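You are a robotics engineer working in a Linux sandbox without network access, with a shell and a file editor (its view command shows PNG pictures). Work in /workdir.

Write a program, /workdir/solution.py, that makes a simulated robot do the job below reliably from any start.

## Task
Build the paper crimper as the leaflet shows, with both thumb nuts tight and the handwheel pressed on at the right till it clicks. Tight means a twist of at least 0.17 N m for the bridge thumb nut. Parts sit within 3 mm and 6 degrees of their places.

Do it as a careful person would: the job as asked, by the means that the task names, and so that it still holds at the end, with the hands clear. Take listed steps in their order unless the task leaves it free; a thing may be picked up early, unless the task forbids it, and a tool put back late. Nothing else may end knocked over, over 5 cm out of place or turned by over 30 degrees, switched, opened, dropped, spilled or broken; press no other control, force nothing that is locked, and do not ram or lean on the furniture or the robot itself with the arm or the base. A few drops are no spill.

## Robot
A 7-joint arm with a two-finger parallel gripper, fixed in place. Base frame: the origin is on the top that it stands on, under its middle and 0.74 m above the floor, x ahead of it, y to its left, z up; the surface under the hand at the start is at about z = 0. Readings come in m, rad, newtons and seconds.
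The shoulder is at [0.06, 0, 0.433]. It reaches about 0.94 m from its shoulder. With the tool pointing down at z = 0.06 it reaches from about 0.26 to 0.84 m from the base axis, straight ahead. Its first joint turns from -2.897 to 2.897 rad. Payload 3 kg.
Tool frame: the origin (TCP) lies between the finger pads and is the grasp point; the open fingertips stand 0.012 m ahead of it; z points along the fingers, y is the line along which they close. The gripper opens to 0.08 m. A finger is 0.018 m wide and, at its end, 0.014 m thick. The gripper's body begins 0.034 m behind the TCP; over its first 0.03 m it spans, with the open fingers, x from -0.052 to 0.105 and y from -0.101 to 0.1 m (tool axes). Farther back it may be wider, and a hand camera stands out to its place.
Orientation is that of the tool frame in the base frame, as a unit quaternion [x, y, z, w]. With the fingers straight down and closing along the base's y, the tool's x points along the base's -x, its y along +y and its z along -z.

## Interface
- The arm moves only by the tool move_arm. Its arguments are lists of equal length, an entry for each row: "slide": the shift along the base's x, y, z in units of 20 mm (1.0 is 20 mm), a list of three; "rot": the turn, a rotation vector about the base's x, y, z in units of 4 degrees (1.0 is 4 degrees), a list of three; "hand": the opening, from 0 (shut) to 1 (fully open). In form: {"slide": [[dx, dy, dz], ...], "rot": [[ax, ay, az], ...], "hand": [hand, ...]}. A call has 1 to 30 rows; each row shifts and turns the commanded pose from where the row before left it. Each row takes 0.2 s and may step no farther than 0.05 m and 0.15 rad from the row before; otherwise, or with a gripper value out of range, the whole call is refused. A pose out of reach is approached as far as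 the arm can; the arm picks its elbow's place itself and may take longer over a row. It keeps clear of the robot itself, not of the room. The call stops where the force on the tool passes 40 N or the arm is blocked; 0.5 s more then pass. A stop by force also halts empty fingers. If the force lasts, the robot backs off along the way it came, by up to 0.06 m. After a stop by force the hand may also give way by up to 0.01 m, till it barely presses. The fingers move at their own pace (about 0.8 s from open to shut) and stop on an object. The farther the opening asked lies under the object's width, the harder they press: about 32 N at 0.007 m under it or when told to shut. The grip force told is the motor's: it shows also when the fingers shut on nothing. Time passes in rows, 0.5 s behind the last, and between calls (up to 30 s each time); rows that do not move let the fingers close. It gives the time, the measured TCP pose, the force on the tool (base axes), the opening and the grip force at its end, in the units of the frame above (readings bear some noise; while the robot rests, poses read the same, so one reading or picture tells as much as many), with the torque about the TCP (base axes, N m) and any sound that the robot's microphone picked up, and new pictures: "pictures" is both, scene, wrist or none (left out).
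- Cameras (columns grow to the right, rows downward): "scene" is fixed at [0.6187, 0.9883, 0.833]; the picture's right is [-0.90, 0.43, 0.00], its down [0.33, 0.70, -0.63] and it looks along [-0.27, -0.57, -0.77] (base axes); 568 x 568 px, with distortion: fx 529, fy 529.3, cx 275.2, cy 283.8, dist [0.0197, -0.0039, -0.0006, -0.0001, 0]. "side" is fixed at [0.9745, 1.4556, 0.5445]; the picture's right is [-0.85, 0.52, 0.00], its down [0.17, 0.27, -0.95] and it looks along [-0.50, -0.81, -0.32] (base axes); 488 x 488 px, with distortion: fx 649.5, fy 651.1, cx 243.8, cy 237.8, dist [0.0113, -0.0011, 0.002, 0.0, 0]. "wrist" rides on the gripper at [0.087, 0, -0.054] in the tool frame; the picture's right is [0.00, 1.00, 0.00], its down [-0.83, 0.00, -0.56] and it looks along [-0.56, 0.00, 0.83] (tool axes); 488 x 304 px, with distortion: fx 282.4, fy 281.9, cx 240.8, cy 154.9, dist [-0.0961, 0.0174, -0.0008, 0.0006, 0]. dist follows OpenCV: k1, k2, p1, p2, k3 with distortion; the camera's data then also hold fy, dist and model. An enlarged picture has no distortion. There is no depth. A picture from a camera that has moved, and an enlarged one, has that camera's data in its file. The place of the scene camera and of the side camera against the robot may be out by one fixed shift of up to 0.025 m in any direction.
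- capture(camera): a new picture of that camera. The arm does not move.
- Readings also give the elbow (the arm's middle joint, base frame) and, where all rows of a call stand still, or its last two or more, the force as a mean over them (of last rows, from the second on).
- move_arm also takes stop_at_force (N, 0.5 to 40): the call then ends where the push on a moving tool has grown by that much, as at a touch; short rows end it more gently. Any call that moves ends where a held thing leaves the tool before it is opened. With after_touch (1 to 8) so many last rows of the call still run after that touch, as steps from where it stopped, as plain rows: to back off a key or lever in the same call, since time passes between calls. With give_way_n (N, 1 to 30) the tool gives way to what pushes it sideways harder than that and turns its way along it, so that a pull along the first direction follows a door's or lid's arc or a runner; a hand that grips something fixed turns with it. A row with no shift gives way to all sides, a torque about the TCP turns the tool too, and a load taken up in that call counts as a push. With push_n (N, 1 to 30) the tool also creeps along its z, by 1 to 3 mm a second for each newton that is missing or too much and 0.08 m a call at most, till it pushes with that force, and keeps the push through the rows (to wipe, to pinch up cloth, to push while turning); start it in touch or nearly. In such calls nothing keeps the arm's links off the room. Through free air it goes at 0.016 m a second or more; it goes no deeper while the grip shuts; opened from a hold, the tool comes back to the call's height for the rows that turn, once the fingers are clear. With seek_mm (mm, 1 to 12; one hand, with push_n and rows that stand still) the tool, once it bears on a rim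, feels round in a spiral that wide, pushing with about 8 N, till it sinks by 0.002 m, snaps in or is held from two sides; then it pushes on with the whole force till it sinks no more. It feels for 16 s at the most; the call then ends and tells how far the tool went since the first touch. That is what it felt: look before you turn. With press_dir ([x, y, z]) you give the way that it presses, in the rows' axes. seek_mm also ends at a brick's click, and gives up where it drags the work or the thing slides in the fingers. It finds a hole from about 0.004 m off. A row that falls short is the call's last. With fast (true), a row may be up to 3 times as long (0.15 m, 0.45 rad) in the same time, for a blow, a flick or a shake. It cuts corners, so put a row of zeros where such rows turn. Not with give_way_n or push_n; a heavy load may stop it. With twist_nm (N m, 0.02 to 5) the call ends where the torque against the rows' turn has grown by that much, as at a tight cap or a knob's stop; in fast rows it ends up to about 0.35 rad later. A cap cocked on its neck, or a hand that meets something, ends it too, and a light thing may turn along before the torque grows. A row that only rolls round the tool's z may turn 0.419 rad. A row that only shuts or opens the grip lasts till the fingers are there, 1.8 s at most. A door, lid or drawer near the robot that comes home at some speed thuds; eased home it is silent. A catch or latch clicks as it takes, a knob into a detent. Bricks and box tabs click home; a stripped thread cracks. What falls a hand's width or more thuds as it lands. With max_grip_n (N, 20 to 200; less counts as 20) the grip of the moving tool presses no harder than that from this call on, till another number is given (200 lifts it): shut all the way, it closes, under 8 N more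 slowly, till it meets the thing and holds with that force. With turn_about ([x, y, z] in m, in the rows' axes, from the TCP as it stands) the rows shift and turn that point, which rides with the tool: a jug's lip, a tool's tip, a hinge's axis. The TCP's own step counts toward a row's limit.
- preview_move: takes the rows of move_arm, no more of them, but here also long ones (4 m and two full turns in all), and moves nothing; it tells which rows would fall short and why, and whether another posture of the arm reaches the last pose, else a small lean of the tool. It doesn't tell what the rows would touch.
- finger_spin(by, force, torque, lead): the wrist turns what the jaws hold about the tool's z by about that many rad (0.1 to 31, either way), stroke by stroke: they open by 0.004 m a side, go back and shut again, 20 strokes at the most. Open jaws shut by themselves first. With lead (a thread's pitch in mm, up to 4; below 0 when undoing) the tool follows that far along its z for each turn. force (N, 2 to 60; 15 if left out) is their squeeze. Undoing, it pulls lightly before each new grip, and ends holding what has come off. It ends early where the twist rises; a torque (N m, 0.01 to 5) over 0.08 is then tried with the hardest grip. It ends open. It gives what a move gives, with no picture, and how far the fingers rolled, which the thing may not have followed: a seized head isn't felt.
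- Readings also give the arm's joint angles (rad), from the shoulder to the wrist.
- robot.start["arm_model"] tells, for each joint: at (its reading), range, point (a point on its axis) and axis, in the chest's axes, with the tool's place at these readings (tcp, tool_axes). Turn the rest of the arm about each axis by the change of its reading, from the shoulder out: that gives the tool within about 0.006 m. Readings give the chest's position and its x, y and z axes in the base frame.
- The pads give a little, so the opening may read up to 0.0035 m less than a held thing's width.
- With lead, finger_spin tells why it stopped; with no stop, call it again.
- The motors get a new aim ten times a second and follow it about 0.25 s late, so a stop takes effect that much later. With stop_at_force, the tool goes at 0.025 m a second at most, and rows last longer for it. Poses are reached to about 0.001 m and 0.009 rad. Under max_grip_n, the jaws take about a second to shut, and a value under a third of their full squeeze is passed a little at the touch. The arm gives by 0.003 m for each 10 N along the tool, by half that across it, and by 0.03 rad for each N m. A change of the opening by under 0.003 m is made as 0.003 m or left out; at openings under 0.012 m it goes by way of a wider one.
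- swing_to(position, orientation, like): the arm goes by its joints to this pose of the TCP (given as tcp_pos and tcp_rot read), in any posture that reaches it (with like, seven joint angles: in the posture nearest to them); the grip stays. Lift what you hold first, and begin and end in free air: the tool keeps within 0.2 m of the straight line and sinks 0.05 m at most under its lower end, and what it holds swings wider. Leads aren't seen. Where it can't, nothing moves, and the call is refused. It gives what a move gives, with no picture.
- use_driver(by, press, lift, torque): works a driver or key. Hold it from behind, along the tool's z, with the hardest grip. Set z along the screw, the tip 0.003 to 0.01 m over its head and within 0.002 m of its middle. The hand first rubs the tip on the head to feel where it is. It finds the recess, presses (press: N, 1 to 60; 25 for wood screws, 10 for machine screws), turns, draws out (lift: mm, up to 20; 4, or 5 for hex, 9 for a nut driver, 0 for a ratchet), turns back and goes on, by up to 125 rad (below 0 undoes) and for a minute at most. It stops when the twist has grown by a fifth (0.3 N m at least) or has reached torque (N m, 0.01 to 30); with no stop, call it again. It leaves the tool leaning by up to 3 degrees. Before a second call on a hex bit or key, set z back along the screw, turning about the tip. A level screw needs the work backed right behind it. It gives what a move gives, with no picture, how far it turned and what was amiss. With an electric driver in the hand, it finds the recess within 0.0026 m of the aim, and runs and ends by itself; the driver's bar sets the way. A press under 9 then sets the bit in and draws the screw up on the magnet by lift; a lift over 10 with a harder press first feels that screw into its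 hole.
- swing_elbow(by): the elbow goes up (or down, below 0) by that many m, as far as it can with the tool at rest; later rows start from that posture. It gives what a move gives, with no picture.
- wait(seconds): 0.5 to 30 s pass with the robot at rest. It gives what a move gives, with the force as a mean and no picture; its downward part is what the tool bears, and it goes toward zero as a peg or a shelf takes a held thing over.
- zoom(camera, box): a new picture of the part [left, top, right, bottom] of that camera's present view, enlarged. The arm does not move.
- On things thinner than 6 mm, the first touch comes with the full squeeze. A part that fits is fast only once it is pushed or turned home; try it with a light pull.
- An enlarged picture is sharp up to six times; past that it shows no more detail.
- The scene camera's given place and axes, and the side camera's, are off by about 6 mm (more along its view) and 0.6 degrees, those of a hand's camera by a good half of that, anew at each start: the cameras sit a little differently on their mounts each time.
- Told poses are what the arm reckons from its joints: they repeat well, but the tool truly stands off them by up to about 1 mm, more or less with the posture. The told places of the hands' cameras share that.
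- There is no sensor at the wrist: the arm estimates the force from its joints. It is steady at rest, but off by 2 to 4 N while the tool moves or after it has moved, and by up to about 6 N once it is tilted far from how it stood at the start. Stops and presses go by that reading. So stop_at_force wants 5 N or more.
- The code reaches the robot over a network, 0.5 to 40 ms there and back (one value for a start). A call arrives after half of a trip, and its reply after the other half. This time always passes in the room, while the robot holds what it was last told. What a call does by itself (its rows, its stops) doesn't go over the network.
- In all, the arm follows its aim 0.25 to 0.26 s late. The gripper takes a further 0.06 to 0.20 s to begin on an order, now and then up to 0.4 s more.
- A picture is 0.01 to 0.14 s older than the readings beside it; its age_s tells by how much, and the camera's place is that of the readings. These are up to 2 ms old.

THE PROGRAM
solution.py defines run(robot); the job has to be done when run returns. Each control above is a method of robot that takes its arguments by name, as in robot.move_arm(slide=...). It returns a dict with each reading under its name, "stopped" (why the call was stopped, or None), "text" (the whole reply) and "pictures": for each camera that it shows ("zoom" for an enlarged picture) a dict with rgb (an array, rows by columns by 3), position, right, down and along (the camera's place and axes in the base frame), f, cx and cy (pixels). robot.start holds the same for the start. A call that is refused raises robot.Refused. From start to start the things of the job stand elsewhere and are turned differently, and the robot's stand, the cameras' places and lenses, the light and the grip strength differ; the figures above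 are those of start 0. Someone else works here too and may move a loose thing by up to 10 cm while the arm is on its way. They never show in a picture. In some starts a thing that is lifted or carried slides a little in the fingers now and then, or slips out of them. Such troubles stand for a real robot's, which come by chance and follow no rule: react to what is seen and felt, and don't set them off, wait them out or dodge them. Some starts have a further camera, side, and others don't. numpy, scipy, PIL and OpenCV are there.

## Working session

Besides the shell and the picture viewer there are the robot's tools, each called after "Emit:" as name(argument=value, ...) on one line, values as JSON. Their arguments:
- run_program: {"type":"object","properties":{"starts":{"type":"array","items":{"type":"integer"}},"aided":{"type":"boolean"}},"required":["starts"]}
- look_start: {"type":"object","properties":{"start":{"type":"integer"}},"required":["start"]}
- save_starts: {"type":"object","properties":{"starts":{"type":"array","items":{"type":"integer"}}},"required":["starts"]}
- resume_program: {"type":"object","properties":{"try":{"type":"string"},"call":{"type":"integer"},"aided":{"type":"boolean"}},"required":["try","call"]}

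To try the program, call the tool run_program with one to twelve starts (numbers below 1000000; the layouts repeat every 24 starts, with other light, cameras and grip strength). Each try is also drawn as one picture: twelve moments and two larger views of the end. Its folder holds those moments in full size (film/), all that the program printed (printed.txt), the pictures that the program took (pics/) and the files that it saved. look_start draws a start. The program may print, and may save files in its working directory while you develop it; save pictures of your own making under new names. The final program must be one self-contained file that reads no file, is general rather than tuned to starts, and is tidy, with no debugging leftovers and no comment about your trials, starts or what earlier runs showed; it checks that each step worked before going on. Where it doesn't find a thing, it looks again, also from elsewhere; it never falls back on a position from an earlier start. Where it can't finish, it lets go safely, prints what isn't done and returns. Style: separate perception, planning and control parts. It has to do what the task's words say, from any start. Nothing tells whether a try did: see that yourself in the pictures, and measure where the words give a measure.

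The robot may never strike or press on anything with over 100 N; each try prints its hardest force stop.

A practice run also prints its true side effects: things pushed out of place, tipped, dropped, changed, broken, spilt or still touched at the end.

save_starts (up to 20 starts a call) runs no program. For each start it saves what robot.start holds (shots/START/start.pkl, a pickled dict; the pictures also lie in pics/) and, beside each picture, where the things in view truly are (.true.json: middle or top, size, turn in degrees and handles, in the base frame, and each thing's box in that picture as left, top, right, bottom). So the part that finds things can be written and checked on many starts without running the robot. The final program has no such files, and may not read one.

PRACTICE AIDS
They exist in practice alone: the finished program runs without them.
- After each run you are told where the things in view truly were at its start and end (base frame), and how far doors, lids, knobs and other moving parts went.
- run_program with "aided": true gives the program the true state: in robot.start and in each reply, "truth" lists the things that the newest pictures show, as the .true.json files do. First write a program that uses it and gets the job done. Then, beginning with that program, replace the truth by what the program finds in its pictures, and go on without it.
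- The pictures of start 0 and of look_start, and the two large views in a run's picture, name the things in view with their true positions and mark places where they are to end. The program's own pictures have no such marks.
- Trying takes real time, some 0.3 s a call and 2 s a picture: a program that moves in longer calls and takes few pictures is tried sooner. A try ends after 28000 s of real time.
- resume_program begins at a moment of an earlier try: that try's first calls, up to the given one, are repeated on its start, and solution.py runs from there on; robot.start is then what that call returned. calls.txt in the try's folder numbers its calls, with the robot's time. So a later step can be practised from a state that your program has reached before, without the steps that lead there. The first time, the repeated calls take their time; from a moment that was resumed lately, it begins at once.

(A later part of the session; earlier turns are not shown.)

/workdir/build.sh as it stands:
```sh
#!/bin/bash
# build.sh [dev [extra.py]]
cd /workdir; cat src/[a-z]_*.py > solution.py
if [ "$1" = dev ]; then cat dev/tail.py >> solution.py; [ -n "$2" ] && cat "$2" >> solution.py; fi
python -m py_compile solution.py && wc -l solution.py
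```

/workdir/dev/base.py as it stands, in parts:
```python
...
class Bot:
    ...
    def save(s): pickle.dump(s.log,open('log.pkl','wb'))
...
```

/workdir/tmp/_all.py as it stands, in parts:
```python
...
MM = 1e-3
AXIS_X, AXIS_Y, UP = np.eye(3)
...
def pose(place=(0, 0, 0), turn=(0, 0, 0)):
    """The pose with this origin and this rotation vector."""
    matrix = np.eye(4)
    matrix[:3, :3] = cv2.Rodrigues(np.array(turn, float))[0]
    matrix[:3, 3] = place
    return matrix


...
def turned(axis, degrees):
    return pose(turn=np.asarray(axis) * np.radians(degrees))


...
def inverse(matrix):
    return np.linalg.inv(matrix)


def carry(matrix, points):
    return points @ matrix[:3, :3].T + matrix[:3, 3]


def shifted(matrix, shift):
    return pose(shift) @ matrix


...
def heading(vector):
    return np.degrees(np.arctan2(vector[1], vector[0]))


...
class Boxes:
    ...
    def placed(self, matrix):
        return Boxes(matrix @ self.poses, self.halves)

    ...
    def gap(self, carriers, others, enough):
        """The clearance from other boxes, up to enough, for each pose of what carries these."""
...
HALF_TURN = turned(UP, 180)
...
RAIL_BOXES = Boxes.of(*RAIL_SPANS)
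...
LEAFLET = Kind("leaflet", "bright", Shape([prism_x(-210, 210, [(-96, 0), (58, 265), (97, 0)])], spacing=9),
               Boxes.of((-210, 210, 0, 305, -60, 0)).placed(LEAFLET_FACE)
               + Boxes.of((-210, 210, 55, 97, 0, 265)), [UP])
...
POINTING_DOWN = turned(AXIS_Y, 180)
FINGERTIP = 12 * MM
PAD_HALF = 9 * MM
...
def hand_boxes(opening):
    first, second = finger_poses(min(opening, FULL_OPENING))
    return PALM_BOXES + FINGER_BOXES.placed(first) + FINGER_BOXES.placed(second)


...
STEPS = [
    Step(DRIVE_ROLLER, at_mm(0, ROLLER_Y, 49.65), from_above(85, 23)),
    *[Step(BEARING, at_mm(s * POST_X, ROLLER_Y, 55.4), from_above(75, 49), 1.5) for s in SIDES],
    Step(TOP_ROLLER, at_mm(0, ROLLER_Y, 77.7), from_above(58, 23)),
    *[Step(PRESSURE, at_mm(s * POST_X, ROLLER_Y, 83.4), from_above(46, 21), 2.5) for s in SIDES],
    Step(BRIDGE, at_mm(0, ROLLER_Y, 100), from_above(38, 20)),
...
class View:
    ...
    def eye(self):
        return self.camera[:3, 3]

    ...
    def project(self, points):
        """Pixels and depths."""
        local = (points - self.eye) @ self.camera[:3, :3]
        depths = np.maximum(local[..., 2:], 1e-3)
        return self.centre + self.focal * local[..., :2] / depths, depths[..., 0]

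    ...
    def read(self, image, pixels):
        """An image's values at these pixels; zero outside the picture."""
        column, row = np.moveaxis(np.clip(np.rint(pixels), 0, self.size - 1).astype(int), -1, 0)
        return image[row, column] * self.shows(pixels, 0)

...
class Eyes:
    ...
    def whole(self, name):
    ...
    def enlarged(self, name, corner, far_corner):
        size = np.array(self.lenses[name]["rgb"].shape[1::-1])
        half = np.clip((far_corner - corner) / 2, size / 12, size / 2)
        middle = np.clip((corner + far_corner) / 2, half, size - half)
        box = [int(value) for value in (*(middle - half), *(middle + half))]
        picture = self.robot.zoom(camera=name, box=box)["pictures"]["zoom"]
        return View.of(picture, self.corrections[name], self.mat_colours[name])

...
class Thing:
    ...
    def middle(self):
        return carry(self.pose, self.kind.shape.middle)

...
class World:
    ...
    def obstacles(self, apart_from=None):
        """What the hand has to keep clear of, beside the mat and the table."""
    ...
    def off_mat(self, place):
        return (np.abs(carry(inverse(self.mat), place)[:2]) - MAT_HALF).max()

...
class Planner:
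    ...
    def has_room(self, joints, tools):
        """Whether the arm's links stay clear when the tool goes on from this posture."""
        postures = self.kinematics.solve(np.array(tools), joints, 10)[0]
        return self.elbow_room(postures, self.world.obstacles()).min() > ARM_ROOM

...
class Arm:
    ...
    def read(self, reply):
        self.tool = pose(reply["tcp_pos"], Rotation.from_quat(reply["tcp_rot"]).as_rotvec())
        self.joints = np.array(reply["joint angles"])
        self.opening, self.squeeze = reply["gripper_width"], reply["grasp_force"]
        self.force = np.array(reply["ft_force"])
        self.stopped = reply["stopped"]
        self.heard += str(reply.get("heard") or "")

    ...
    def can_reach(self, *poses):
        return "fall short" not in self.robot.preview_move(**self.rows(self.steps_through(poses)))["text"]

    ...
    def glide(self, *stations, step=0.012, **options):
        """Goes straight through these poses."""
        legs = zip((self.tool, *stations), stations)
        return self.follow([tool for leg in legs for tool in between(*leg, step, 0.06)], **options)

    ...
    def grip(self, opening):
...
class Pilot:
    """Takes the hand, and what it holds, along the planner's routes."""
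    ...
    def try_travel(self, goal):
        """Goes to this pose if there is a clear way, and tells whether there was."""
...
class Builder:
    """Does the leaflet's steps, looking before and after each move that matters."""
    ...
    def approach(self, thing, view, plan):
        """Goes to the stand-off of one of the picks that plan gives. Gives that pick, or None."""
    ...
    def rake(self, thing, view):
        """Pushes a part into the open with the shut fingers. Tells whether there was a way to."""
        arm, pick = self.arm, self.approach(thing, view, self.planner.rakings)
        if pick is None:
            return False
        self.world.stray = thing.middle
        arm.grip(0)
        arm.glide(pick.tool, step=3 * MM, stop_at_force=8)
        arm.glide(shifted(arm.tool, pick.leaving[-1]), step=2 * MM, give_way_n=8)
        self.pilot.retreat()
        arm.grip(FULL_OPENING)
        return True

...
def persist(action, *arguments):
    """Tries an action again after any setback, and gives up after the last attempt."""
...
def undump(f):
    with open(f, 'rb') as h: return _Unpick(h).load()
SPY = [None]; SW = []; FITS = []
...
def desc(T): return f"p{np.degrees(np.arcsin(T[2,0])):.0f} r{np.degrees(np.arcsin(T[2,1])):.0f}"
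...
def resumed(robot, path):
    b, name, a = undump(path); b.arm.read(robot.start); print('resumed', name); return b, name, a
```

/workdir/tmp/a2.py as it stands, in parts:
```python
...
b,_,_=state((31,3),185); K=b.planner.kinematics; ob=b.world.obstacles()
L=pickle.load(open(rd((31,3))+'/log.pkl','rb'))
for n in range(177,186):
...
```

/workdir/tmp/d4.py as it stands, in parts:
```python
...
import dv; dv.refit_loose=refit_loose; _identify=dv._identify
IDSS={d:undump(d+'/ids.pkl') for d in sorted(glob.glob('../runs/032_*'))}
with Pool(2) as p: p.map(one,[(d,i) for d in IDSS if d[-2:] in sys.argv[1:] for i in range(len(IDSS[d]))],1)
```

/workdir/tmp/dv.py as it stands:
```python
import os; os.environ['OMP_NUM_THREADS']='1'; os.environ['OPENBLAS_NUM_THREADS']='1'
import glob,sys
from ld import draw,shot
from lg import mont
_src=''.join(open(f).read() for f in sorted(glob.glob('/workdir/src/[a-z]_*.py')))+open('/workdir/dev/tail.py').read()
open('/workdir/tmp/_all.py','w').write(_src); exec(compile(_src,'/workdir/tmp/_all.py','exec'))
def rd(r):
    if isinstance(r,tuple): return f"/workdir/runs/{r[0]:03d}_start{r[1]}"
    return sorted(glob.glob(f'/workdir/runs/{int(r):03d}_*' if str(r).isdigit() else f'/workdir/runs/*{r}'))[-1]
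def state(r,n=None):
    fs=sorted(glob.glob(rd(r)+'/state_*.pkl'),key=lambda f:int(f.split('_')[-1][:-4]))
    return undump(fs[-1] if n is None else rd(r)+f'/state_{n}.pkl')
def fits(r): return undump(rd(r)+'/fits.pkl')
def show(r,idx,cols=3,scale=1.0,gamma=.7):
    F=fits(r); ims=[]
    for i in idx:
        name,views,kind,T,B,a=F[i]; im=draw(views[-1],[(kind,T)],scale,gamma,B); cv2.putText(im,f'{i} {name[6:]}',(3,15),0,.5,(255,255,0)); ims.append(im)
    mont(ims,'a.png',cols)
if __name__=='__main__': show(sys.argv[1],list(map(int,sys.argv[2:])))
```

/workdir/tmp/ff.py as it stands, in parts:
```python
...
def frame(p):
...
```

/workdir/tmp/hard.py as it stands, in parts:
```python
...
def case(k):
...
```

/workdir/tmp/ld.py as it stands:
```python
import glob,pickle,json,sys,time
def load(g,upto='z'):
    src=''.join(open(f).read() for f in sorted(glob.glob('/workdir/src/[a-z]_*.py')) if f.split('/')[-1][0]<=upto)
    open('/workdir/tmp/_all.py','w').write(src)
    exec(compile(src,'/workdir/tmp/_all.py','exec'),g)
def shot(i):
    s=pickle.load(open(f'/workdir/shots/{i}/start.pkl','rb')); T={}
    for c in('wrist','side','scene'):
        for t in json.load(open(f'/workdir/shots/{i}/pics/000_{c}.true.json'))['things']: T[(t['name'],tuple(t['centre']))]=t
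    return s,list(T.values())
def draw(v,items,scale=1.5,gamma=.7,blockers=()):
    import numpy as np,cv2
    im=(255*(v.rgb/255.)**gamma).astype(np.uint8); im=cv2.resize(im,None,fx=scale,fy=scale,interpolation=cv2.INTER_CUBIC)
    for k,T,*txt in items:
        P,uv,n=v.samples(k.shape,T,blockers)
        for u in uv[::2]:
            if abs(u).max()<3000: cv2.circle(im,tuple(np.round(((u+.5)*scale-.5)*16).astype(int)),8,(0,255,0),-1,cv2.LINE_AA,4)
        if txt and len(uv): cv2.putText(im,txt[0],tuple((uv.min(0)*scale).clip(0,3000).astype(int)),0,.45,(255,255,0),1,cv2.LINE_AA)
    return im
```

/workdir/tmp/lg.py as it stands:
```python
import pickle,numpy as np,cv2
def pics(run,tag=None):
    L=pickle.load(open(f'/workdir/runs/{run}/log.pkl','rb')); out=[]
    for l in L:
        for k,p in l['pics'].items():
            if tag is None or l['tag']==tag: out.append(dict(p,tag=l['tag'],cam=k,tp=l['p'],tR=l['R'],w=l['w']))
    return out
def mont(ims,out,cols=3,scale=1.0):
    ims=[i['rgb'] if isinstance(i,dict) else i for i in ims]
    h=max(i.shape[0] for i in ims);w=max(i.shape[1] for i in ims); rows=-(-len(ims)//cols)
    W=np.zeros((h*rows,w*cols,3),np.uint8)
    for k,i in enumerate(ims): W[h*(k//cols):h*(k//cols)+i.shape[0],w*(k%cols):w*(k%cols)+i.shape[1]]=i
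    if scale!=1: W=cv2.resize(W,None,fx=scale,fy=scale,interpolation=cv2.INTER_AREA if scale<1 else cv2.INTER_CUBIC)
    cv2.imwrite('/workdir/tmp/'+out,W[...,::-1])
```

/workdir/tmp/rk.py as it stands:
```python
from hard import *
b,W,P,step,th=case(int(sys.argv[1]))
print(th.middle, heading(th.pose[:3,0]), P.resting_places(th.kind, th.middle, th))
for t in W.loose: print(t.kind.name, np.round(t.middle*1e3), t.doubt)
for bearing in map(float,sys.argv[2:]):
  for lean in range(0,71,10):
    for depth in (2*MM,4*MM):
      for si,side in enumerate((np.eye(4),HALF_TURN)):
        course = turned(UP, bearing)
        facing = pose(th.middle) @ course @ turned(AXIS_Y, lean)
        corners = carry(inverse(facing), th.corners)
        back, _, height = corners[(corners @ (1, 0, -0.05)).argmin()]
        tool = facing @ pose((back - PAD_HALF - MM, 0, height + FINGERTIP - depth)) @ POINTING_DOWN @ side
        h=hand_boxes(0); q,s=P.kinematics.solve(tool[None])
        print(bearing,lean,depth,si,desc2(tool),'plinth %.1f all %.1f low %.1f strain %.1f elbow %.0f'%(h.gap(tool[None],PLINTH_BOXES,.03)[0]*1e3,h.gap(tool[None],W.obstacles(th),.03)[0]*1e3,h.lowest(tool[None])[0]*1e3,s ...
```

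```bash
cd /workdir; ./dt 41 21 170 | sed -n '/===== 4/,$p' | grep -v "loose" | head -40; ls runs/041_start21/pics | sed -n '95,130p' | tr '\n' ' '; cd tmp; python rk.py 21 | head -20; python - <<'EOF'
from hard import *
b,W,P,step,th=case(21)
print(np.round(RAIL_BOXES.placed(W.mat).poses[:,:3,3]*1e3), heading(W.mat[:3,0]), W.mat[:3,3], W.off_mat(th.middle), W.frame.middle)
EOF
```

```text
#130 t214 do ===== 4 black pressure block
  #134 ID4 black pressure block q0.87 up[-0. -0.  1.] hd86 
#139 t227 take black pressure block p-10 r-0 w16 [-0. 15.] c1.6
  #149 [60] frame frame q0.68 (s0.74 c0.67 v0.88 e622) d0.3 -0.2 -0.0 -0.0 -0.0 0.0
  #150 [61] held block q0.94 (s0.93 c1.00 v0.85 e69) d-0.3 -0.3 -0.7 0.4 0.4 -0.4
  #152 [62] held block q0.94 (s0.92 c1.00 v0.79 e65) d0.0 0.3 0.2 0.4 0.0 0.0
  #153 [63] frame frame q0.70 (s0.75 c0.69 v0.83 e588) d0.1 -0.3 -0.1 -0.0 -0.1 -0.0
#154 t246 enter 
  #158 [64] seated block q0.91 (s0.89 c0.88 v0.88 e72) d-0.0 -0.1 -0.1 -0.7 0.3 -0.1
#158 t252 do ===== 5 black pressure block
  #162 ID5 black pressure block q0.90 up[-0. -0.  1.] hd155 
Setback: the black pressure block can't be gripped.
#162 t257 do ===== 5 black pressure block
#162 t257 survey 
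  #174 ID6 black pressure block q0.86 up[-0. -0.  1.] hd155 
Setback: the black pressure block can't be gripped.
#174 t277 do ===== 5 black pressure block
#174 t277 survey 
  #186 ID7 black pressure block q0.86 up[-0. -0.  1.] hd155 
Setback: the black pressure block can't be gripped.
#186 t296 do ===== 5 black pressure block
#186 t296 survey 
  #198 ID8 black pressure block q0.86 up[-0. -0.  1.] hd155 
Setback: the black pressure block can't be gripped.
#198 t316 do ===== 5 black pressure block
#198 t316 survey 
  #210 ID9 black pressure block q0.86 up[-0. -0.  1.] hd155 
Setback: the black pressure block can't be gripped.
#210 t335 do ===== 5 black pressure block
#210 t335 survey 
  #222 ID10 black pressure block q0.90 up[-0. -0.  1.] hd155 
Setback: the black pressure block can't be gripped.
#222 t354 do ===== 5 black pressure block
#222 t354 survey 
  #234 ID11 black pressure block q0.90 up[-0. -0.  1.] hd155 
Setback: the black pressure block can't be gripped.
#234 t373 do ===== 5 black pressure block
#234 t373 survey 
  #246 ID12 black pressure block q0.90 up[-0. -0.  1.] hd155 
Setback: the black pressure block can't be gripped.
153_zoom.json 153_zoom.png 158_zoom.json 158_zoom.png 163_zoom.json 163_zoom.png 174_zoom.json 174_zoom.png 175_zoom.json 175_zoom.png 177_zoom.json 177_zoom.png 178_zoom.json 178_zoom.png 184_zoom.json 184_zoom.png 188_zoom.json 188_zoom.png 192_scene.json 192_scene.png 193_zoom.json 193_zoom.png 194_zoom.json 194_zoom.png 195_zoom.json 195_zoom.png 196_zoom.json 196_zoom.png 197_zoom.json 197_zoom.png 198_zoom.json 198_zoom.png 202_zoom.json 202_zoom.png 205_scene.json 205_scene.png [[ 609. -373.   14.]
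 [ 609. -351.   14.]] 1.082662332566225 [ 4.38413516e-01 -2.88484840e-01  4.91545482e-07] 0.05352310284289433 [ 0.43715549 -0.22896456  0.06526777]Traceback (most recent call last):
  File "/workdir/tmp/rk.py", line 3, in <module>
    print(th.middle, heading(th.pose[:3,0]), P.resting_places(th.kind, th.middle, th))
                                             ~~~~~~~~~~~~~~~~^^^^^^^^^^^^^^^^^^^^^^^^
TypeError: Planner.resting_places() takes 2 positional arguments but 4 were given
```

```bash
cd /workdir; ls shots/21/pics; python - <<'EOF'
import json,glob
for f in glob.glob('/workdir/shots/21/pics/*scene*.true.json'):
    d=json.load(open(f)); 
    for t in (d if isinstance(d,list) else d.get('things',d)): print({k:v for k,v in t.items() if k in('name','centre','top','yaw')})
EOF
cat runs/041_start21/printed.txt | tail -30 | cut -c1-250; python -c "
from PIL import Image
import glob
a=Image.open('/workdir/runs/041_start21/pics/192_scene.png'); b=Image.open(glob.glob('/workdir/shots/21/pics/*scene.png')[0]); c=Image.new('RGB',(a.width*2,a.height)); c.paste(b,(0,0)); c.paste(a,(a.width,0)); c.save('/workdir/tmp/a.png')"
```

```text
000_scene.json
000_scene.png
000_scene.true.json
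000_side.json
000_side.png
000_side.true.json
000_wrist.json
000_wrist.png
000_wrist.true.json
{'name': 'paper crimper frame', 'centre': [0.437, -0.227, 0.064], 'yaw': -75.0}
{'name': 'silver drive roller', 'centre': [0.676, -0.164, 0.024], 'yaw': -100.0}
{'name': 'gold top roller', 'centre': [0.228, -0.173, 0.024], 'yaw': -87.0}
{'name': 'white bearing block', 'centre': [0.172, -0.303, 0.02], 'yaw': -114.0}
{'name': 'black pressure block', 'centre': [0.199, -0.08, 0.008], 'yaw': -25.0}
{'name': 'white bearing block', 'centre': [0.568, -0.151, 0.02], 'yaw': -35.0}
{'name': 'black pressure block', 'centre': [0.804, -0.205, 0.014], 'yaw': -94.0}
{'name': 'silver bridge', 'centre': [0.252, -0.363, 0.017], 'yaw': 1.0}
{'name': 'black feed plate', 'centre': [0.627, -0.253, 0.019], 'yaw': 18.0}
{'name': 'bridge thumb nut', 'centre': [0.18, -0.265, 0.012], 'yaw': 1.0}
{'name': 'bridge thumb nut', 'centre': [0.785, -0.336, 0.012], 'yaw': 69.0}
{'name': 'black handwheel', 'centre': [0.728, -0.353, 0.034], 'yaw': 179.0}
{'name': 'blue project board', 'centre': [0.45, -0.279, 0.011], 'yaw': 1.0}
Setback: the black pressure block can't be gripped.
Setback: the black pressure block can't be gripped.
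Setback: the black pressure block can't be gripped.
Setback: the black pressure block can't be gripped.
Setback: the black pressure block can't be gripped.
Setback: the black pressure block can't be gripped.
Setback: the black pressure block can't be gripped.
Setback: the black pressure block can't be gripped.
Setback: the black pressure block can't be gripped.
Setback: the black pressure block can't be gripped.
Setback: the black pressure block can't be gripped.
Setback: the black pressure block can't be gripped.
Not done: black pressure block, silver bridge, thumb nut, thumb nut, feed plate, handwheel.
calls 296 sim 475.0 cpu 226 wall 956
```

View /workdir/tmp/a.png

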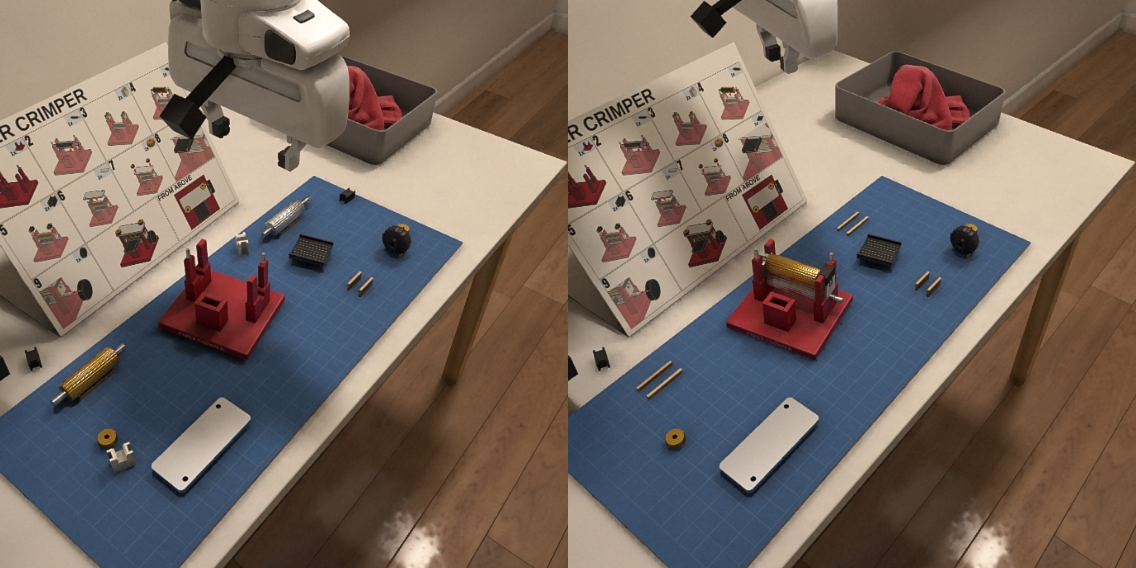

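```bash
cd /workdir; cat > dev/hard.py <<'EOF'
TR={12:(0,472,97),14:(285,296,46),17:(6,477,91),19:(-21,434,87),21:(457,33,3),9:(-35,-367,94),18:None}
def DEV(robot):
    best = None
    for k, n in ((12, 101), (14, 371), (17, 225), (21, 158), (19, 101), (18, 375), (9, 0)):
        b, _, a = undump(f'/workdir/runs/041_start{k}/state_{n}.pkl' if n else '/workdir/dev/s35.pkl')
        d = np.linalg.norm(b.arm.tool[:3, 3] - robot.start['tcp_pos'])
        if best is None or d < best[0]: best = d, k, b
    d, k, b = best; b.arm.read(robot.start); W = b.world; print('case', k, d)
    t = TR[k]; W.strikes = []
    W.leaflet = Thing(LEAFLET, pose((t[0]*MM, t[1]*MM, 0)) @ turned(UP, t[2]), doubt=4*MM) if t else Thing(LEAFLET, W.leaflet, doubt=0.018)
    globals()['ATTEMPTS'] = 4
    persist(b.do, STEPS[W.done]); print('done')
_rake = Builder.rake
def _r(self, *a):
    print(f'#{SPY[0].n} rake'); r = _rake(self, *a); print(f'#{SPY[0].n} raked', r, np.round(self.arm.tool[:3, 3], 3)); return r
Builder.rake = _r
_cgo = Pilot.can_go_on
def _c(self, *p):
    r = _cgo(self, *p)
    if not r: print(f"  #{SPY[0].n} cannot go on", desc(p[0]), np.round(p[0][:3, 3], 3), self.planner.has_room(self.arm.joints, p), SPY[0].log[-1][2]['text'][:300] if SPY[0].log[-1][0] == 'preview_move' else '')
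    return r
Pilot.can_go_on = _c
EOF
./build.sh dev dev/hard.py
```

```text
2829 solution.py
```

Emit:
resume_program(try="035_start9", call=24)

```text
start 9: the program ran to its end; ended at 1712 s after 740 calls; force stops 2, the hardest at 40 N; side effects: none; picture: runs/043_start9/film.png
truly, at the start (base frame, m): paper crimper frame middle [0.242, -0.256, 0.064], turned -167.0 degrees; silver drive roller middle [0.17, -0.028, 0.024], turned -11.0 degrees; gold top roller middle [0.174, -0.476, 0.024], turned 1.0 degrees; white bearing block middle [0.442, -0.376, 0.02], turned -149.0 degrees; black pressure block middle [0.301, -0.577, 0.014], turned 119.0 degrees; white bearing block middle [0.187, -0.139, 0.02], turned -128.0 degrees; black pressure block middle [0.359, 0.112, 0.014], turned 81.0 degrees; silver bridge middle [0.364, -0.454, 0.017], turned 91.0 degrees; black feed plate middle [0.403, -0.194, 0.019], turned 37.0 degrees; bridge thumb nut middle [0.292, -0.532, 0.012], turned -155.0 degrees; bridge thumb nut middle [0.301, 0.028, 0.012], turned -140.0 degrees; black handwheel middle [0.359, 0.022, 0.034], turned -91.0 degrees; paper crimper leaflet middle [-0.035, -0.367, 0.133], turned 94.0 degrees; blue project board middle [0.282, -0.255, 0.011], turned 91.0 degrees
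truly, at the end (base frame, m): paper crimper frame middle [0.242, -0.256, 0.064], turned -167.0 degrees; silver drive roller middle [0.17, -0.028, 0.024], turned -179.0 degrees; gold top roller middle [0.174, -0.476, 0.024], turned 1.0 degrees; white bearing block middle [0.442, -0.376, 0.02], turned -149.0 degrees; black pressure block middle [0.301, -0.577, 0.014], turned 119.0 degrees; white bearing block middle [0.187, -0.139, 0.02], turned -128.0 degrees; black pressure block middle [0.359, 0.112, 0.014], turned 81.0 degrees; silver bridge middle [0.364, -0.454, 0.017], turned 91.0 degrees; black feed plate middle [0.403, -0.194, 0.019], turned 37.0 degrees; bridge thumb nut middle [0.293, -0.532, 0.012], turned -155.0 degrees; bridge thumb nut middle [0.301, 0.028, 0.012], turned -140.0 degrees; black handwheel middle [0.359, 0.022, 0.034], turned -91.0 degrees; blue project board middle [0.282, -0.255, 0.011], turned 91.0 degrees; grey basket middle [0.04, 0.35, 0.04], turned 0.0 degrees; paper crimper leaflet middle [-0.035, -0.367, 0.133], turned 94.0 degrees
case 9 0.0004123105625617846
Setback: no silver drive roller is found.
Setback: the silver drive roller can't be gripped.
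Setback: the silver drive roller isn't where it was.
Setback: the silver drive roller can't be gripped.
EXC Setback('too many setbacks')
calls 740 sim 1712.0 cpu 888 wall 1850
```

Emit:
resume_program(try="041_start21", call=158)

```text
start 21: the program ran to its end; ended at 352 s after 54 calls; force stops 0; side effects: none; picture: runs/044_start21/film.png
truly, at the start (base frame, m): paper crimper frame middle [0.437, -0.227, 0.064], turned -75.0 degrees; silver drive roller middle [0.676, -0.164, 0.024], turned -100.0 degrees; gold top roller middle [0.228, -0.173, 0.024], turned -87.0 degrees; white bearing block middle [0.172, -0.303, 0.02], turned -114.0 degrees; black pressure block middle [0.199, -0.08, 0.008], turned -25.0 degrees; white bearing block middle [0.568, -0.151, 0.02], turned -35.0 degrees; black pressure block middle [0.804, -0.205, 0.014], turned -94.0 degrees; silver bridge middle [0.252, -0.363, 0.017], turned 1.0 degrees; black feed plate middle [0.627, -0.253, 0.019], turned 18.0 degrees; bridge thumb nut middle [0.18, -0.265, 0.012], turned 1.0 degrees; bridge thumb nut middle [0.785, -0.336, 0.012], turned 69.0 degrees; black handwheel middle [0.728, -0.353, 0.034], turned 179.0 degrees; blue project board middle [0.45, -0.279, 0.011], turned 1.0 degrees
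truly, at the end (base frame, m): paper crimper frame middle [0.437, -0.227, 0.064], turned -75.0 degrees; silver drive roller middle [0.456, -0.231, 0.056], turned 15.0 degrees; gold top roller middle [0.454, -0.222, 0.084], turned 14.0 degrees; white bearing block middle [0.441, -0.173, 0.076], turned -75.0 degrees; black pressure block middle [0.199, -0.08, 0.008], turned -25.0 degrees; white bearing block middle [0.466, -0.272, 0.076], turned -76.0 degrees; black pressure block middle [0.467, -0.273, 0.098], turned -75.0 degrees; silver bridge middle [0.252, -0.363, 0.017], turned 1.0 degrees; black feed plate middle [0.627, -0.253, 0.019], turned 18.0 degrees; bridge thumb nut middle [0.18, -0.265, 0.012], turned 1.0 degrees; bridge thumb nut middle [0.784, -0.336, 0.012], turned 69.0 degrees; black handwheel middle [0.728, -0.353, 0.034], turned 179.0 degrees; paper crimper leaflet middle [0.457, 0.033, 0.133], turned 3.0 degrees; blue project board middle [0.45, -0.279, 0.011], turned 1.0 degrees
case 21 0.0002828427124746467
Setback: the jaws didn't get round the black pressure block.
Setback: the black pressure block can't be gripped.
Setback: the jaws didn't get round the black pressure block.
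Setback: the black pressure block can't be gripped.
EXC Setback('too many setbacks')
calls 54 sim 352.3 cpu 63 wall 132
```

```bash
cd /workdir; ./dt 43 9 230 | grep -v "\] loose" | head -60; echo ......; ./dt 44 21 260 | grep -v "\] loose" | head -50
```

```text
case 9 0.0004123105625617846
#0 t0 do ===== 0 silver drive roller
  calib wrist [-1.35 -0.94 -1.61  0.21  0.21 -0.  ] scene [ -2.4  11.1 -13.5   0.3  -0.2   0.3] frame [ 242.1 -255.1   64.8] -167.0
#0 t0 survey 
  #9 REFUSED swing_to it found no way there; nothing moved
  #11 REFUSED swing_to it found no way there; nothing moved
  #15 ID0 silver drive roller q0.56 up[-0. -0.  1.] hd-89 
  #17 ID1 silver drive roller q0.51 up[-0.1  0.   1. ] hd-89 
  #22 ID2 silver drive roller q0.40 up[0. 0. 1.] hd180 
  #25 ID3 silver drive roller q0.38 up[ 0. -0.  1.] hd-180 
  #30 ID4 silver drive roller q0.26 up[0. 0. 1.] hd90 
  #32 ID5 silver drive roller q0.42 up[-0.2 -0.   1. ] hd-89 
  #36 ID6 silver drive roller q0.50 up[ 0. -0.  1.] hd90 
  #38 ID7 silver drive roller q0.51 up[ 0. -0.  1.] hd90 
  #42 ID8 silver drive roller q0.56 up[-0.1 -0.1  1. ] hd-91 
  #47 ID9 silver drive roller q0.47 up[-0.3 -0.   1. ] hd-89 
  #49 ID10 silver drive roller q0.31 up[-0. -0.  1.] hd-90 
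  #57 ID11 silver drive roller q0.54 up[-0.1  0.   1. ] hd-89 
  #59 ID12 silver drive roller q0.50 up[-0.1  0.   1. ] hd-90 
  #63 ID13 silver drive roller q0.28 up[0.3 0.  1. ] hd0 
  #65 ID14 silver drive roller q0.27 up[ 0. -0.  1.] hd0 
  #69 ID15 silver drive roller q0.05 up[0. 0. 1.] hd-179 
  #71 ID16 silver drive roller q0.15 up[ 0. -0.  1.] hd-115 
  #77 ID17 silver drive roller q0.40 up[-0. -0.  1.] hd90 
  #79 ID18 silver drive roller q0.57 up[-0.  0.  1.] hd-90 
  #83 ID19 silver drive roller q0.10 up[-0.  0.  1.] hd179 
  #85 ID20 silver drive roller q0.10 up[ 0. -0.  1.] hd-180 
  #89 ID21 silver drive roller q0.35 up[ 0.2 -0.   1. ] hd1 
  #91 ID22 silver drive roller q0.29 up[-0.1 -0.   1. ] hd-88 
  #95 ID23 silver drive roller q0.30 up[-0. -0.  1.] hd-90 
  #97 ID24 silver drive roller q0.42 up[ 0. -0.  1.] hd-90 
  #101 ID25 silver drive roller q0.46 up[ 0. -0.  1.] hd-90 
  #103 ID26 silver drive roller q0.52 up[-0.  0.  1.] hd-90 
Setback: no silver drive roller is found.
#103 t305 do ===== 0 silver drive roller
  calib wrist [-1.35 -0.94 -1.61  0.21  0.21 -0.  ] scene [ -2.4  11.1 -13.5   0.3  -0.2   0.3] frame [ 242.1 -255.1   64.8] -167.0
#103 t305 survey 
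  #114 ID27 silver drive roller q0.69 up[-0.  0.  1.] hd90 
#114 rake
  #117 preview_move {} z0 fNone wNone  None would fall short: row 1 (row 1: the arm would meet the robot's body; short by 0.006 m and 0.0 rad; another posture of the arm reaches the last pose)
  #117 cannot go on p60 r0 [ 0.158 -0.027  0.044] True would fall short: row 1 (row 1: the arm would meet the robot's body; short by 0.006 m and 0.0 rad; another posture of the arm reaches the last pose)
  #121 preview_move {} z0 fNone wNone  None would fall short: row 1 (row 1: the arm would meet the robot's body; short by 0.035 m and 0.0 rad; another posture of the arm reaches the last pose)
  #121 cannot go on p50 r0 [ 0.156 -0.027  0.043] True would fall short: row 1 (row 1: the arm would meet the robot's body; short by 0.035 m and 0.0 rad; another posture of the arm reaches the last pose)
#131 raked True [ 0.239 -0.027  0.071]
#131 t372 survey 
  #142 ID28 silver drive roller q0.80 up[0. 0. 1.] hd90 
#142 rake
  #145 preview_move {} z0 fNone wNone  None would fall short: row 1 (row 1: the arm would meet the robot's body; short by 0.008 m and 0.0 rad; another posture of the arm reaches the last pose)
  #145 cannot go on p60 r0 [ 0.158 -0.027  0.042] True would fall short: row 1 (row 1: the arm would meet the robot's body; short by 0.008 m and 0.0 rad; another posture of the arm reaches the last pose)
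  #154 preview_move {} z0 fNone wNone  None would fall short: row 1 (row 1: the arm would meet the robot's body; short by 0.007 m and 0.0 rad; another posture of the arm reaches the last pose)
  #154 cannot go on p60 r0 [ 0.158 -0.027  0.045] True would fall short: row 1 (row 1: the arm would meet the robot's body; short by 0.007 m and 0.0 rad; another posture of the arm reaches the last pose)
  #158 preview_move {} z0 fNone wNone  None would fall short: row 1 (row 1: the arm would meet the robot's body; short by 0.036 m and 0.0 rad; another posture of the arm reaches the last pose)
  #158 cannot go on p50 r0 [ 0.156 -0.027  0.044] True would fall short: row 1 (row 1: the arm would meet the robot's body; short by 0.036 m and 0.0 rad; another posture of the arm reaches the last pose)
#168 raked True [ 0.238 -0.027  0.071]
#168 t440 survey 
  #179 ID29 silver drive roller q0.79 up[0. 0. 1.] hd90 
#179 rake
  #182 preview_move {} z0 fNone wNone  None would fall short: row 1 (row 1: the arm would meet the robot's body; short by 0.006 m and 0.0 rad; another posture of the arm reaches the last pose)
  #182 cannot go on p60 r0 [ 0.158 -0.028  0.043] True would fall short: row 1 (row 1: the arm would meet the robot's body; short by 0.006 m and 0.0 rad; another posture of the arm reaches the last pose)
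  #191 preview_move {} z0 fNone wNone  None would fall short: row 1 (row 1: the arm would meet the robot's body; short by 0.007 m and 0.0 rad; another posture of the arm reaches the last pose)
......
case 21 0.0002828427124746467
#0 t0 do ===== 5 black pressure block
  #4 ID0 black pressure block q0.93 up[-0. -0.  1.] hd155 
#8 t266 take black pressure block p50 r0 w16 [-0. 13.] c6.7
  #11 move_arm {'stop_at_force': 9} z0.0238 f[-2.7, -0.6, 0.7] w0.0722  row 6: the force on the tool changed by as 
Setback: the jaws didn't get round the black pressure block.
#13 t274 do ===== 5 black pressure block
#13 t274 survey 
  #24 ID1 black pressure block q0.85 up[-0. -0.  1.] hd155 
#24 rake
#24 raked False [ 0.221 -0.108  0.139]
Setback: the black pressure block can't be gripped.
#24 t295 do ===== 5 black pressure block
#24 t295 survey 
  #34 ID2 black pressure block q0.84 up[-0. -0.  1.] hd155 
#38 t324 take black pressure block p50 r0 w16 [-0. 14.] c6.7
  #41 move_arm {'stop_at_force': 9} z0.0237 f[-0.9, -1.0, 1.3] w0.0722  row 7: the force on the tool changed by as 
Setback: the jaws didn't get round the black pressure block.
#43 t332 do ===== 5 black pressure block
#43 t332 survey 
  #54 ID3 black pressure block q0.86 up[-0. -0.  1.] hd155 
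#54 rake
#54 raked False [ 0.221 -0.108  0.138]
Setback: the black pressure block can't be gripped.
 Traceback (most recent call last):
   File "solution.py", line 2799, in run
   File "solution.py", line 2819, in DEV
   File "solution.py", line 2694, in persist
 <run_path>.Setback: too many setbacks
 
EXC Setback('too many setbacks')
calls 54 sim 352.3 cpu 63 wall 132
```

```bash
cd /workdir; cat runs/043_start9/calls.txt | sed -n '138,158p' | cut -c1-200; cd tmp; python - <<'EOF'
from dv import *
L=pickle.load(open(rd((43,9))+'/log.pkl','rb'))
for i,(n,kw,o) in enumerate(L):
    if n=='move_arm' and 'give_way_n' in kw:
        for j in (i-1,i):
            o=L[j][2]; T=pose(o['tcp_pos'],Rotation.from_quat(o['tcp_rot']).as_rotvec())
            print(j,desc(T),o['tcp_pos'],o['ft_force'],o['stopped'],end=' | ')
        print()
I=undump(rd((43,9))+'/ids.pkl'); ims=[]
for i in (0,1,6,8,27,28):
    a,T,_=I[i]; im=draw(a[0],[(a[1],T)],1.0,.7,a[4]); cv2.putText(im,str(i),(3,15),0,.5,(255,255,0)); ims.append(im)
mont(ims,'a.png',3)
EOF
```

```text
138 350.7 s move_arm
139 350.7 s preview_move
140 351.4 s move_arm
141 352.4 s swing_to
142 353.3 s move_arm
143 353.4 s preview_move
144 354.1 s move_arm
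145 355.1 s swing_to
146 356.0 s move_arm
147 356.1 s preview_move
148 356.1 s zoom
149 359.6 s move_arm
150 364.1 s move_arm
151 368.6 s move_arm
152 369.9 s move_arm
153 371.5 s move_arm
154 372.2 s move_arm
155 374.3 s swing_to
156 374.3 s capture
157 374.4 s zoom
158 374.4 s zoom
127 p60 r-0 [0.1649, -0.027, 0.0478] [1.4, -1.5, 0.9] None | 128 p60 r-0 [0.2053, -0.0276, 0.0502] [2.2, -2.1, -0.8] None | 
164 p60 r-0 [0.1644, -0.027, 0.049] [3.3, -0.9, 0.0] None | 165 p60 r-0 [0.2042, -0.027, 0.0504] [-0.2, -3.0, 0.5] None | 
201 p60 r-0 [0.1649, -0.0269, 0.0486] [2.0, -1.6, 1.7] None | 202 p60 r-0 [0.2043, -0.0266, 0.0498] [1.2, -1.9, -0.6] None | 
229 p60 r-0 [0.1642, -0.0272, 0.0486] [1.5, -0.7, 0.6] None | 230 p60 r-0 [0.204, -0.027, 0.0509] [1.4, -2.3, 1.1] None | 
257 p60 r-0 [0.1643, -0.026, 0.0485] [2.1, -2.1, -0.8] None | 258 p60 r0 [0.2049, -0.0262, 0.0501] [-0.8, -0.7, 1.5] None | 
285 p60 r-0 [0.1647, -0.0262, 0.0483] [2.6, -0.5, -0.1] None | 286 p60 r-0 [0.2049, -0.0266, 0.0514] [1.1, -0.5, 0.4] None | 
401 p60 r-0 [0.1643, -0.0263, 0.0477] [1.6, -2.8, -0.1] None | 402 p60 r-0 [0.2042, -0.0254, 0.051] [1.4, -2.9, 0.4] None | 
429 p60 r0 [0.1641, -0.0257, 0.0487] [3.0, -1.9, 0.9] None | 430 p60 r0 [0.1765, -0.0268, 0.0517] [2.7, -1.0, 0.0] stopped in row 8: the force on the tool passed its limit at 40 N (the readings are from after the stop); the commanded pose is now the measured one | 
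457 p60 r0 [0.165, -0.0263, 0.0482] [1.9, -1.8, 1.4] None | 458 p60 r0 [0.2049, -0.0261, 0.049] [0.7, -2.4, 0.6] None | 
494 p60 r-0 [0.1644, -0.027, 0.0487] [2.5, -1.7, 1.1] None | 495 p60 r-0 [0.205, -0.0263, 0.0505] [0.0, -2.6, -1.2] None | 
587 p60 r-0 [0.1647, -0.0268, 0.0496] [2.8, -1.3, 0.0] None | 588 p60 r-0 [0.2042, -0.0273, 0.0503] [1.6, -1.7, 0.6] None | 
624 p60 r-0 [0.1637, -0.0268, 0.048] [3.3, -3.0, 1.6] None | 625 p60 r-0 [0.2042, -0.0272, 0.0498] [0.7, -0.5, -0.6] None | 
652 p60 r0 [0.1648, -0.0269, 0.0477] [2.7, -0.9, -0.6] None | 653 p60 r0 [0.2042, -0.0262, 0.0543] [1.6, -1.4, -0.1] None | 
680 p60 r0 [0.1647, -0.0261, 0.0482] [1.8, -1.3, -0.6] None | 681 p60 r0 [0.2049, -0.0264, 0.0537] [1.8, -1.7, -0.2] None | 
708 p60 r-0 [0.1643, -0.0277, 0.049] [1.9, -2.4, 0.7] None | 709 p61 r-0 [0.174, -0.0276, 0.0512] [0.4, -1.9, 1.3] stopped in row 8: the force on the tool passed its limit at 40 N (the readings are from after the stop); the commanded pose is now the measured one | 
736 p60 r0 [0.1642, -0.0269, 0.0489] [3.3, -0.7, 0.8] None | 737 p60 r0 [0.2044, -0.0267, 0.0502] [0.4, -1.3, 0.9] None | 
```

View /workdir/tmp/a.png

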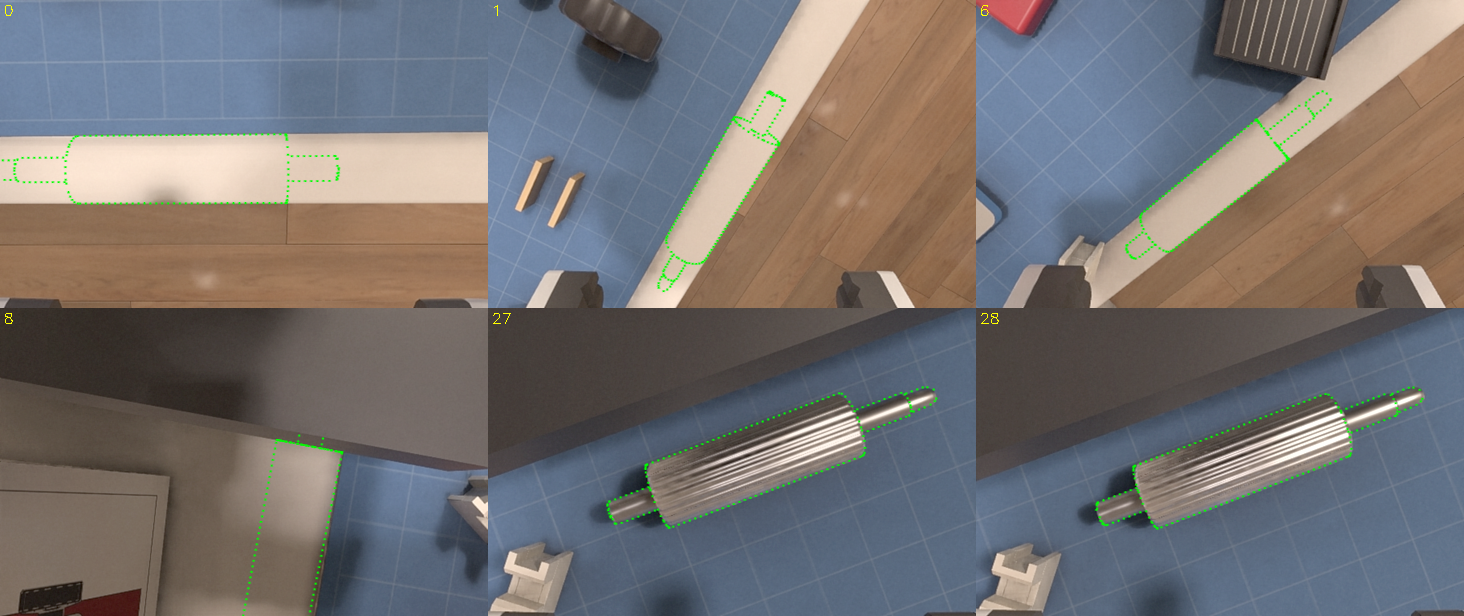

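```bash
cd /workdir; cat > dev/rake.py <<'EOF'
def DEV(robot):
    b, _, (th, view) = resumed(robot, '/workdir/dev/s35.pkl'); arm = b.arm; W = b.world
    W.leaflet = Thing(LEAFLET, pose((-.035, -.367, 0)) @ turned(UP, 94), doubt=4*MM)
    print('stray', W.stray, len(W.strikes), len(W.ruled_out), th in W.loose)
    def tr(tag):
        robot.capture(camera='side')
        t = [t for t in robot.truth if 'silver drive' in t['name']]
        print(tag, 'tcp', np.round(arm.tool[:3, 3], 3), 'f', arm.force, str(arm.stopped)[:20], [(x['centre'], x['yaw'], x['tilt']) for x in t])
    pick = b.approach(th, view, b.planner.rakings); print(desc(pick.tool), np.round(pick.tool[:3, 3], 4))
    arm.grip(0)
    arm.glide(pick.tool, step=3 * MM, stop_at_force=8); tr('touch')
    arm.glide(shifted(arm.tool, pick.leaving[-1]), step=1.5 * MM, push_n=8, press_dir=[0, 0, -1]); tr('drag')
    arm.glide(arm.tool @ pose((0, 0, -0.04))); tr('up'); robot.wait(seconds=3); tr('wait'); robot.capture(camera='scene')
EOF
./build.sh dev dev/rake.py
```

```text
2820 solution.py
```

Emit:
resume_program(try="035_start9", call=24, aided=true)

```text
start 9: the program ran to its end; ended at 101 s after 22 calls; force stops 0; side effects: none; picture: runs/045_start9/film.png
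truly, at the start (base frame, m): paper crimper frame middle [0.242, -0.256, 0.064], turned -167.0 degrees; silver drive roller middle [0.17, -0.028, 0.024], turned -11.0 degrees; gold top roller middle [0.174, -0.476, 0.024], turned 1.0 degrees; white bearing block middle [0.442, -0.376, 0.02], turned -149.0 degrees; black pressure block middle [0.301, -0.577, 0.014], turned 119.0 degrees; white bearing block middle [0.187, -0.139, 0.02], turned -128.0 degrees; black pressure block middle [0.359, 0.112, 0.014], turned 81.0 degrees; silver bridge middle [0.364, -0.454, 0.017], turned 91.0 degrees; black feed plate middle [0.403, -0.194, 0.019], turned 37.0 degrees; bridge thumb nut middle [0.292, -0.532, 0.012], turned -155.0 degrees; bridge thumb nut middle [0.301, 0.028, 0.012], turned -140.0 degrees; black handwheel middle [0.359, 0.022, 0.034], turned -91.0 degrees; paper crimper leaflet middle [-0.035, -0.367, 0.133], turned 94.0 degrees; blue project board middle [0.282, -0.255, 0.011], turned 91.0 degrees
truly, at the end (base frame, m): paper crimper frame middle [0.242, -0.256, 0.064], turned -167.0 degrees; silver drive roller middle [0.169, -0.028, 0.024], turned -179.0 degrees; gold top roller middle [0.174, -0.476, 0.024], turned 1.0 degrees; white bearing block middle [0.442, -0.376, 0.02], turned -149.0 degrees; black pressure block middle [0.301, -0.577, 0.014], turned 119.0 degrees; white bearing block middle [0.187, -0.139, 0.02], turned -128.0 degrees; black pressure block middle [0.359, 0.112, 0.014], turned 81.0 degrees; silver bridge middle [0.364, -0.454, 0.017], turned 91.0 degrees; black feed plate middle [0.403, -0.194, 0.019], turned 37.0 degrees; bridge thumb nut middle [0.292, -0.532, 0.012], turned -155.0 degrees; bridge thumb nut middle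 [0.301, 0.028, 0.012], turned -140.0 degrees; black handwheel middle [0.359, 0.022, 0.034], turned -91.0 degrees; blue project board middle [0.282, -0.255, 0.011], turned 91.0 degrees; grey basket middle [0.04, 0.35, 0.04], turned 0.0 degrees; paper crimper leaflet middle [-0.035, -0.367, 0.133], turned 94.0 degrees
resumed x
stray None 0 0 True
p60 r-0 [ 0.1645 -0.0276  0.0485]
touch tcp [ 0.164 -0.029  0.048] f [ 0.7 -0.9  0.4] None [([0.17, -0.028, 0.024], -11.0, 90)]
drag tcp [ 0.205 -0.029  0.029] f [ 2.7 -2.8  1. ] None [([0.169, -0.028, 0.024], -179.0, 90)]
up tcp [ 0.24  -0.029  0.05 ] f [ 1.  -3.2  0.5] None [([0.169, -0.028, 0.024], -179.0, 90)]
wait tcp [ 0.24  -0.029  0.05 ] f [ 1.  -3.2  0.5] None [([0.169, -0.028, 0.024], -179.0, 90)]
calls 22 sim 101.2 cpu 3 wall 21
```

```bash
cd /workdir; cat $(ls -d runs/* | tail -1)/dev.txt | cut -c1-200 | grep -v preview
```

```text
resumed x
stray None 0 0 True
  #12 [0] loose roller q0.72 (s0.61 c0.92 v1.00 e260) d-0.0 -0.1 0.2 -0.2 0.0 -0.2 at [169.4 -27.6  23.9] up[-0.  0.  1.]
  #12 [1] loose roller q0.67 (s0.57 c0.89 v1.00 e241) d-0.0 0.1 -0.0 0.1 -0.0 0.0 at [169.5 -43.5  23.9] up[ 0. -0.  1.]
p60 r-0 [ 0.1645 -0.0276  0.0485]
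touch tcp [ 0.164 -0.029  0.048] f [ 0.7 -0.9  0.4] None [([0.17, -0.028, 0.024], -11.0, 90)]
drag tcp [ 0.205 -0.029  0.029] f [ 2.7 -2.8  1. ] None [([0.169, -0.028, 0.024], -179.0, 90)]
up tcp [ 0.24  -0.029  0.05 ] f [ 1.  -3.2  0.5] None [([0.169, -0.028, 0.024], -179.0, 90)]
wait tcp [ 0.24  -0.029  0.05 ] f [ 1.  -3.2  0.5] None [([0.169, -0.028, 0.024], -179.0, 90)]
calls 22 sim 101.2 cpu 3 wall 21
```

```bash
cd /workdir; cat > dev/rake2.py <<'EOF'
def DEV(robot):
    b, _, (th, view) = resumed(robot, '/workdir/dev/s35.pkl'); arm = b.arm; W = b.world
    W.leaflet = Thing(LEAFLET, pose((-.035, -.367, 0)) @ turned(UP, 94), doubt=4*MM)
    def tr(tag, pic=False):
        o = robot.capture(camera='side')
        t = [t for t in robot.truth if 'silver drive' in t['name']]
        print(tag, 'tcp', np.round(arm.tool[:3, 3], 4), 'f', arm.force, str(arm.stopped)[:20], [(x['centre'], x['yaw'], x['tilt']) for x in t])
    def rp(lean, depth, side):
        facing = pose(th.middle) @ turned(AXIS_Y, lean)
        corners = carry(inverse(facing), th.corners)
        back, _, height = corners[(corners @ (1, 0, -0.05)).argmin()]
        return facing @ pose((back - PAD_HALF - MM, 0, height + FINGERTIP - depth * MM)) @ POINTING_DOWN @ (HALF_TURN if side else np.eye(4))
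    arm.grip(0)
    for side, leans in ((0, (70, 65, 60, 55, 50, 45)), (1, (50, 45, 40, 35, 30))):
        for lean in leans:
            if not b.pilot.try_travel(rp(lean, -45, side)): print(side, lean, 'no travel'); continue
            print('LIMIT', side, lean, [d for d in (-4, 0, 2, 4, 6, 8, 10, 12, 16) if arm.can_reach(rp(lean, d, side))][-1:], 'gap', [round(hand_boxes(0).gap(rp(lean, d, side)[None], W.obstacles(th), .03)[0] * 1e3) for d in (0, 4, 8, 12)])
    for cam in ('scene', 'side'):
        v = b.scout.eyes.whole(cam); p = v.project(th.middle[None])[0][0]; b.scout.eyes.enlarged(cam, p - 45, p + 45)
EOF
./build.sh dev dev/rake2.py; ls runs/041_start21/pics | sed -n '130,175p' | tr '\n' ' '
```

```text
2826 solution.py
205_scene.png 206_zoom.json 206_zoom.png 207_zoom.json 207_zoom.png 208_zoom.json 208_zoom.png 209_zoom.json 209_zoom.png 210_zoom.json 210_zoom.png 211_zoom.json 211_zoom.png 214_zoom.json 214_zoom.png 218_scene.json 218_scene.png 219_zoom.json 219_zoom.png 220_zoom.json 220_zoom.png 221_zoom.json 221_zoom.png 222_zoom.json 222_zoom.png 223_zoom.json 223_zoom.png 224_zoom.json 224_zoom.png 227_zoom.json 227_zoom.png 231_scene.json 231_scene.png 232_zoom.json 232_zoom.png 233_zoom.json 233_zoom.png 234_zoom.json 234_zoom.png 235_zoom.json 235_zoom.png 236_zoom.json 236_zoom.png 237_zoom.json 237_zoom.png 240_zoom.json 
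```

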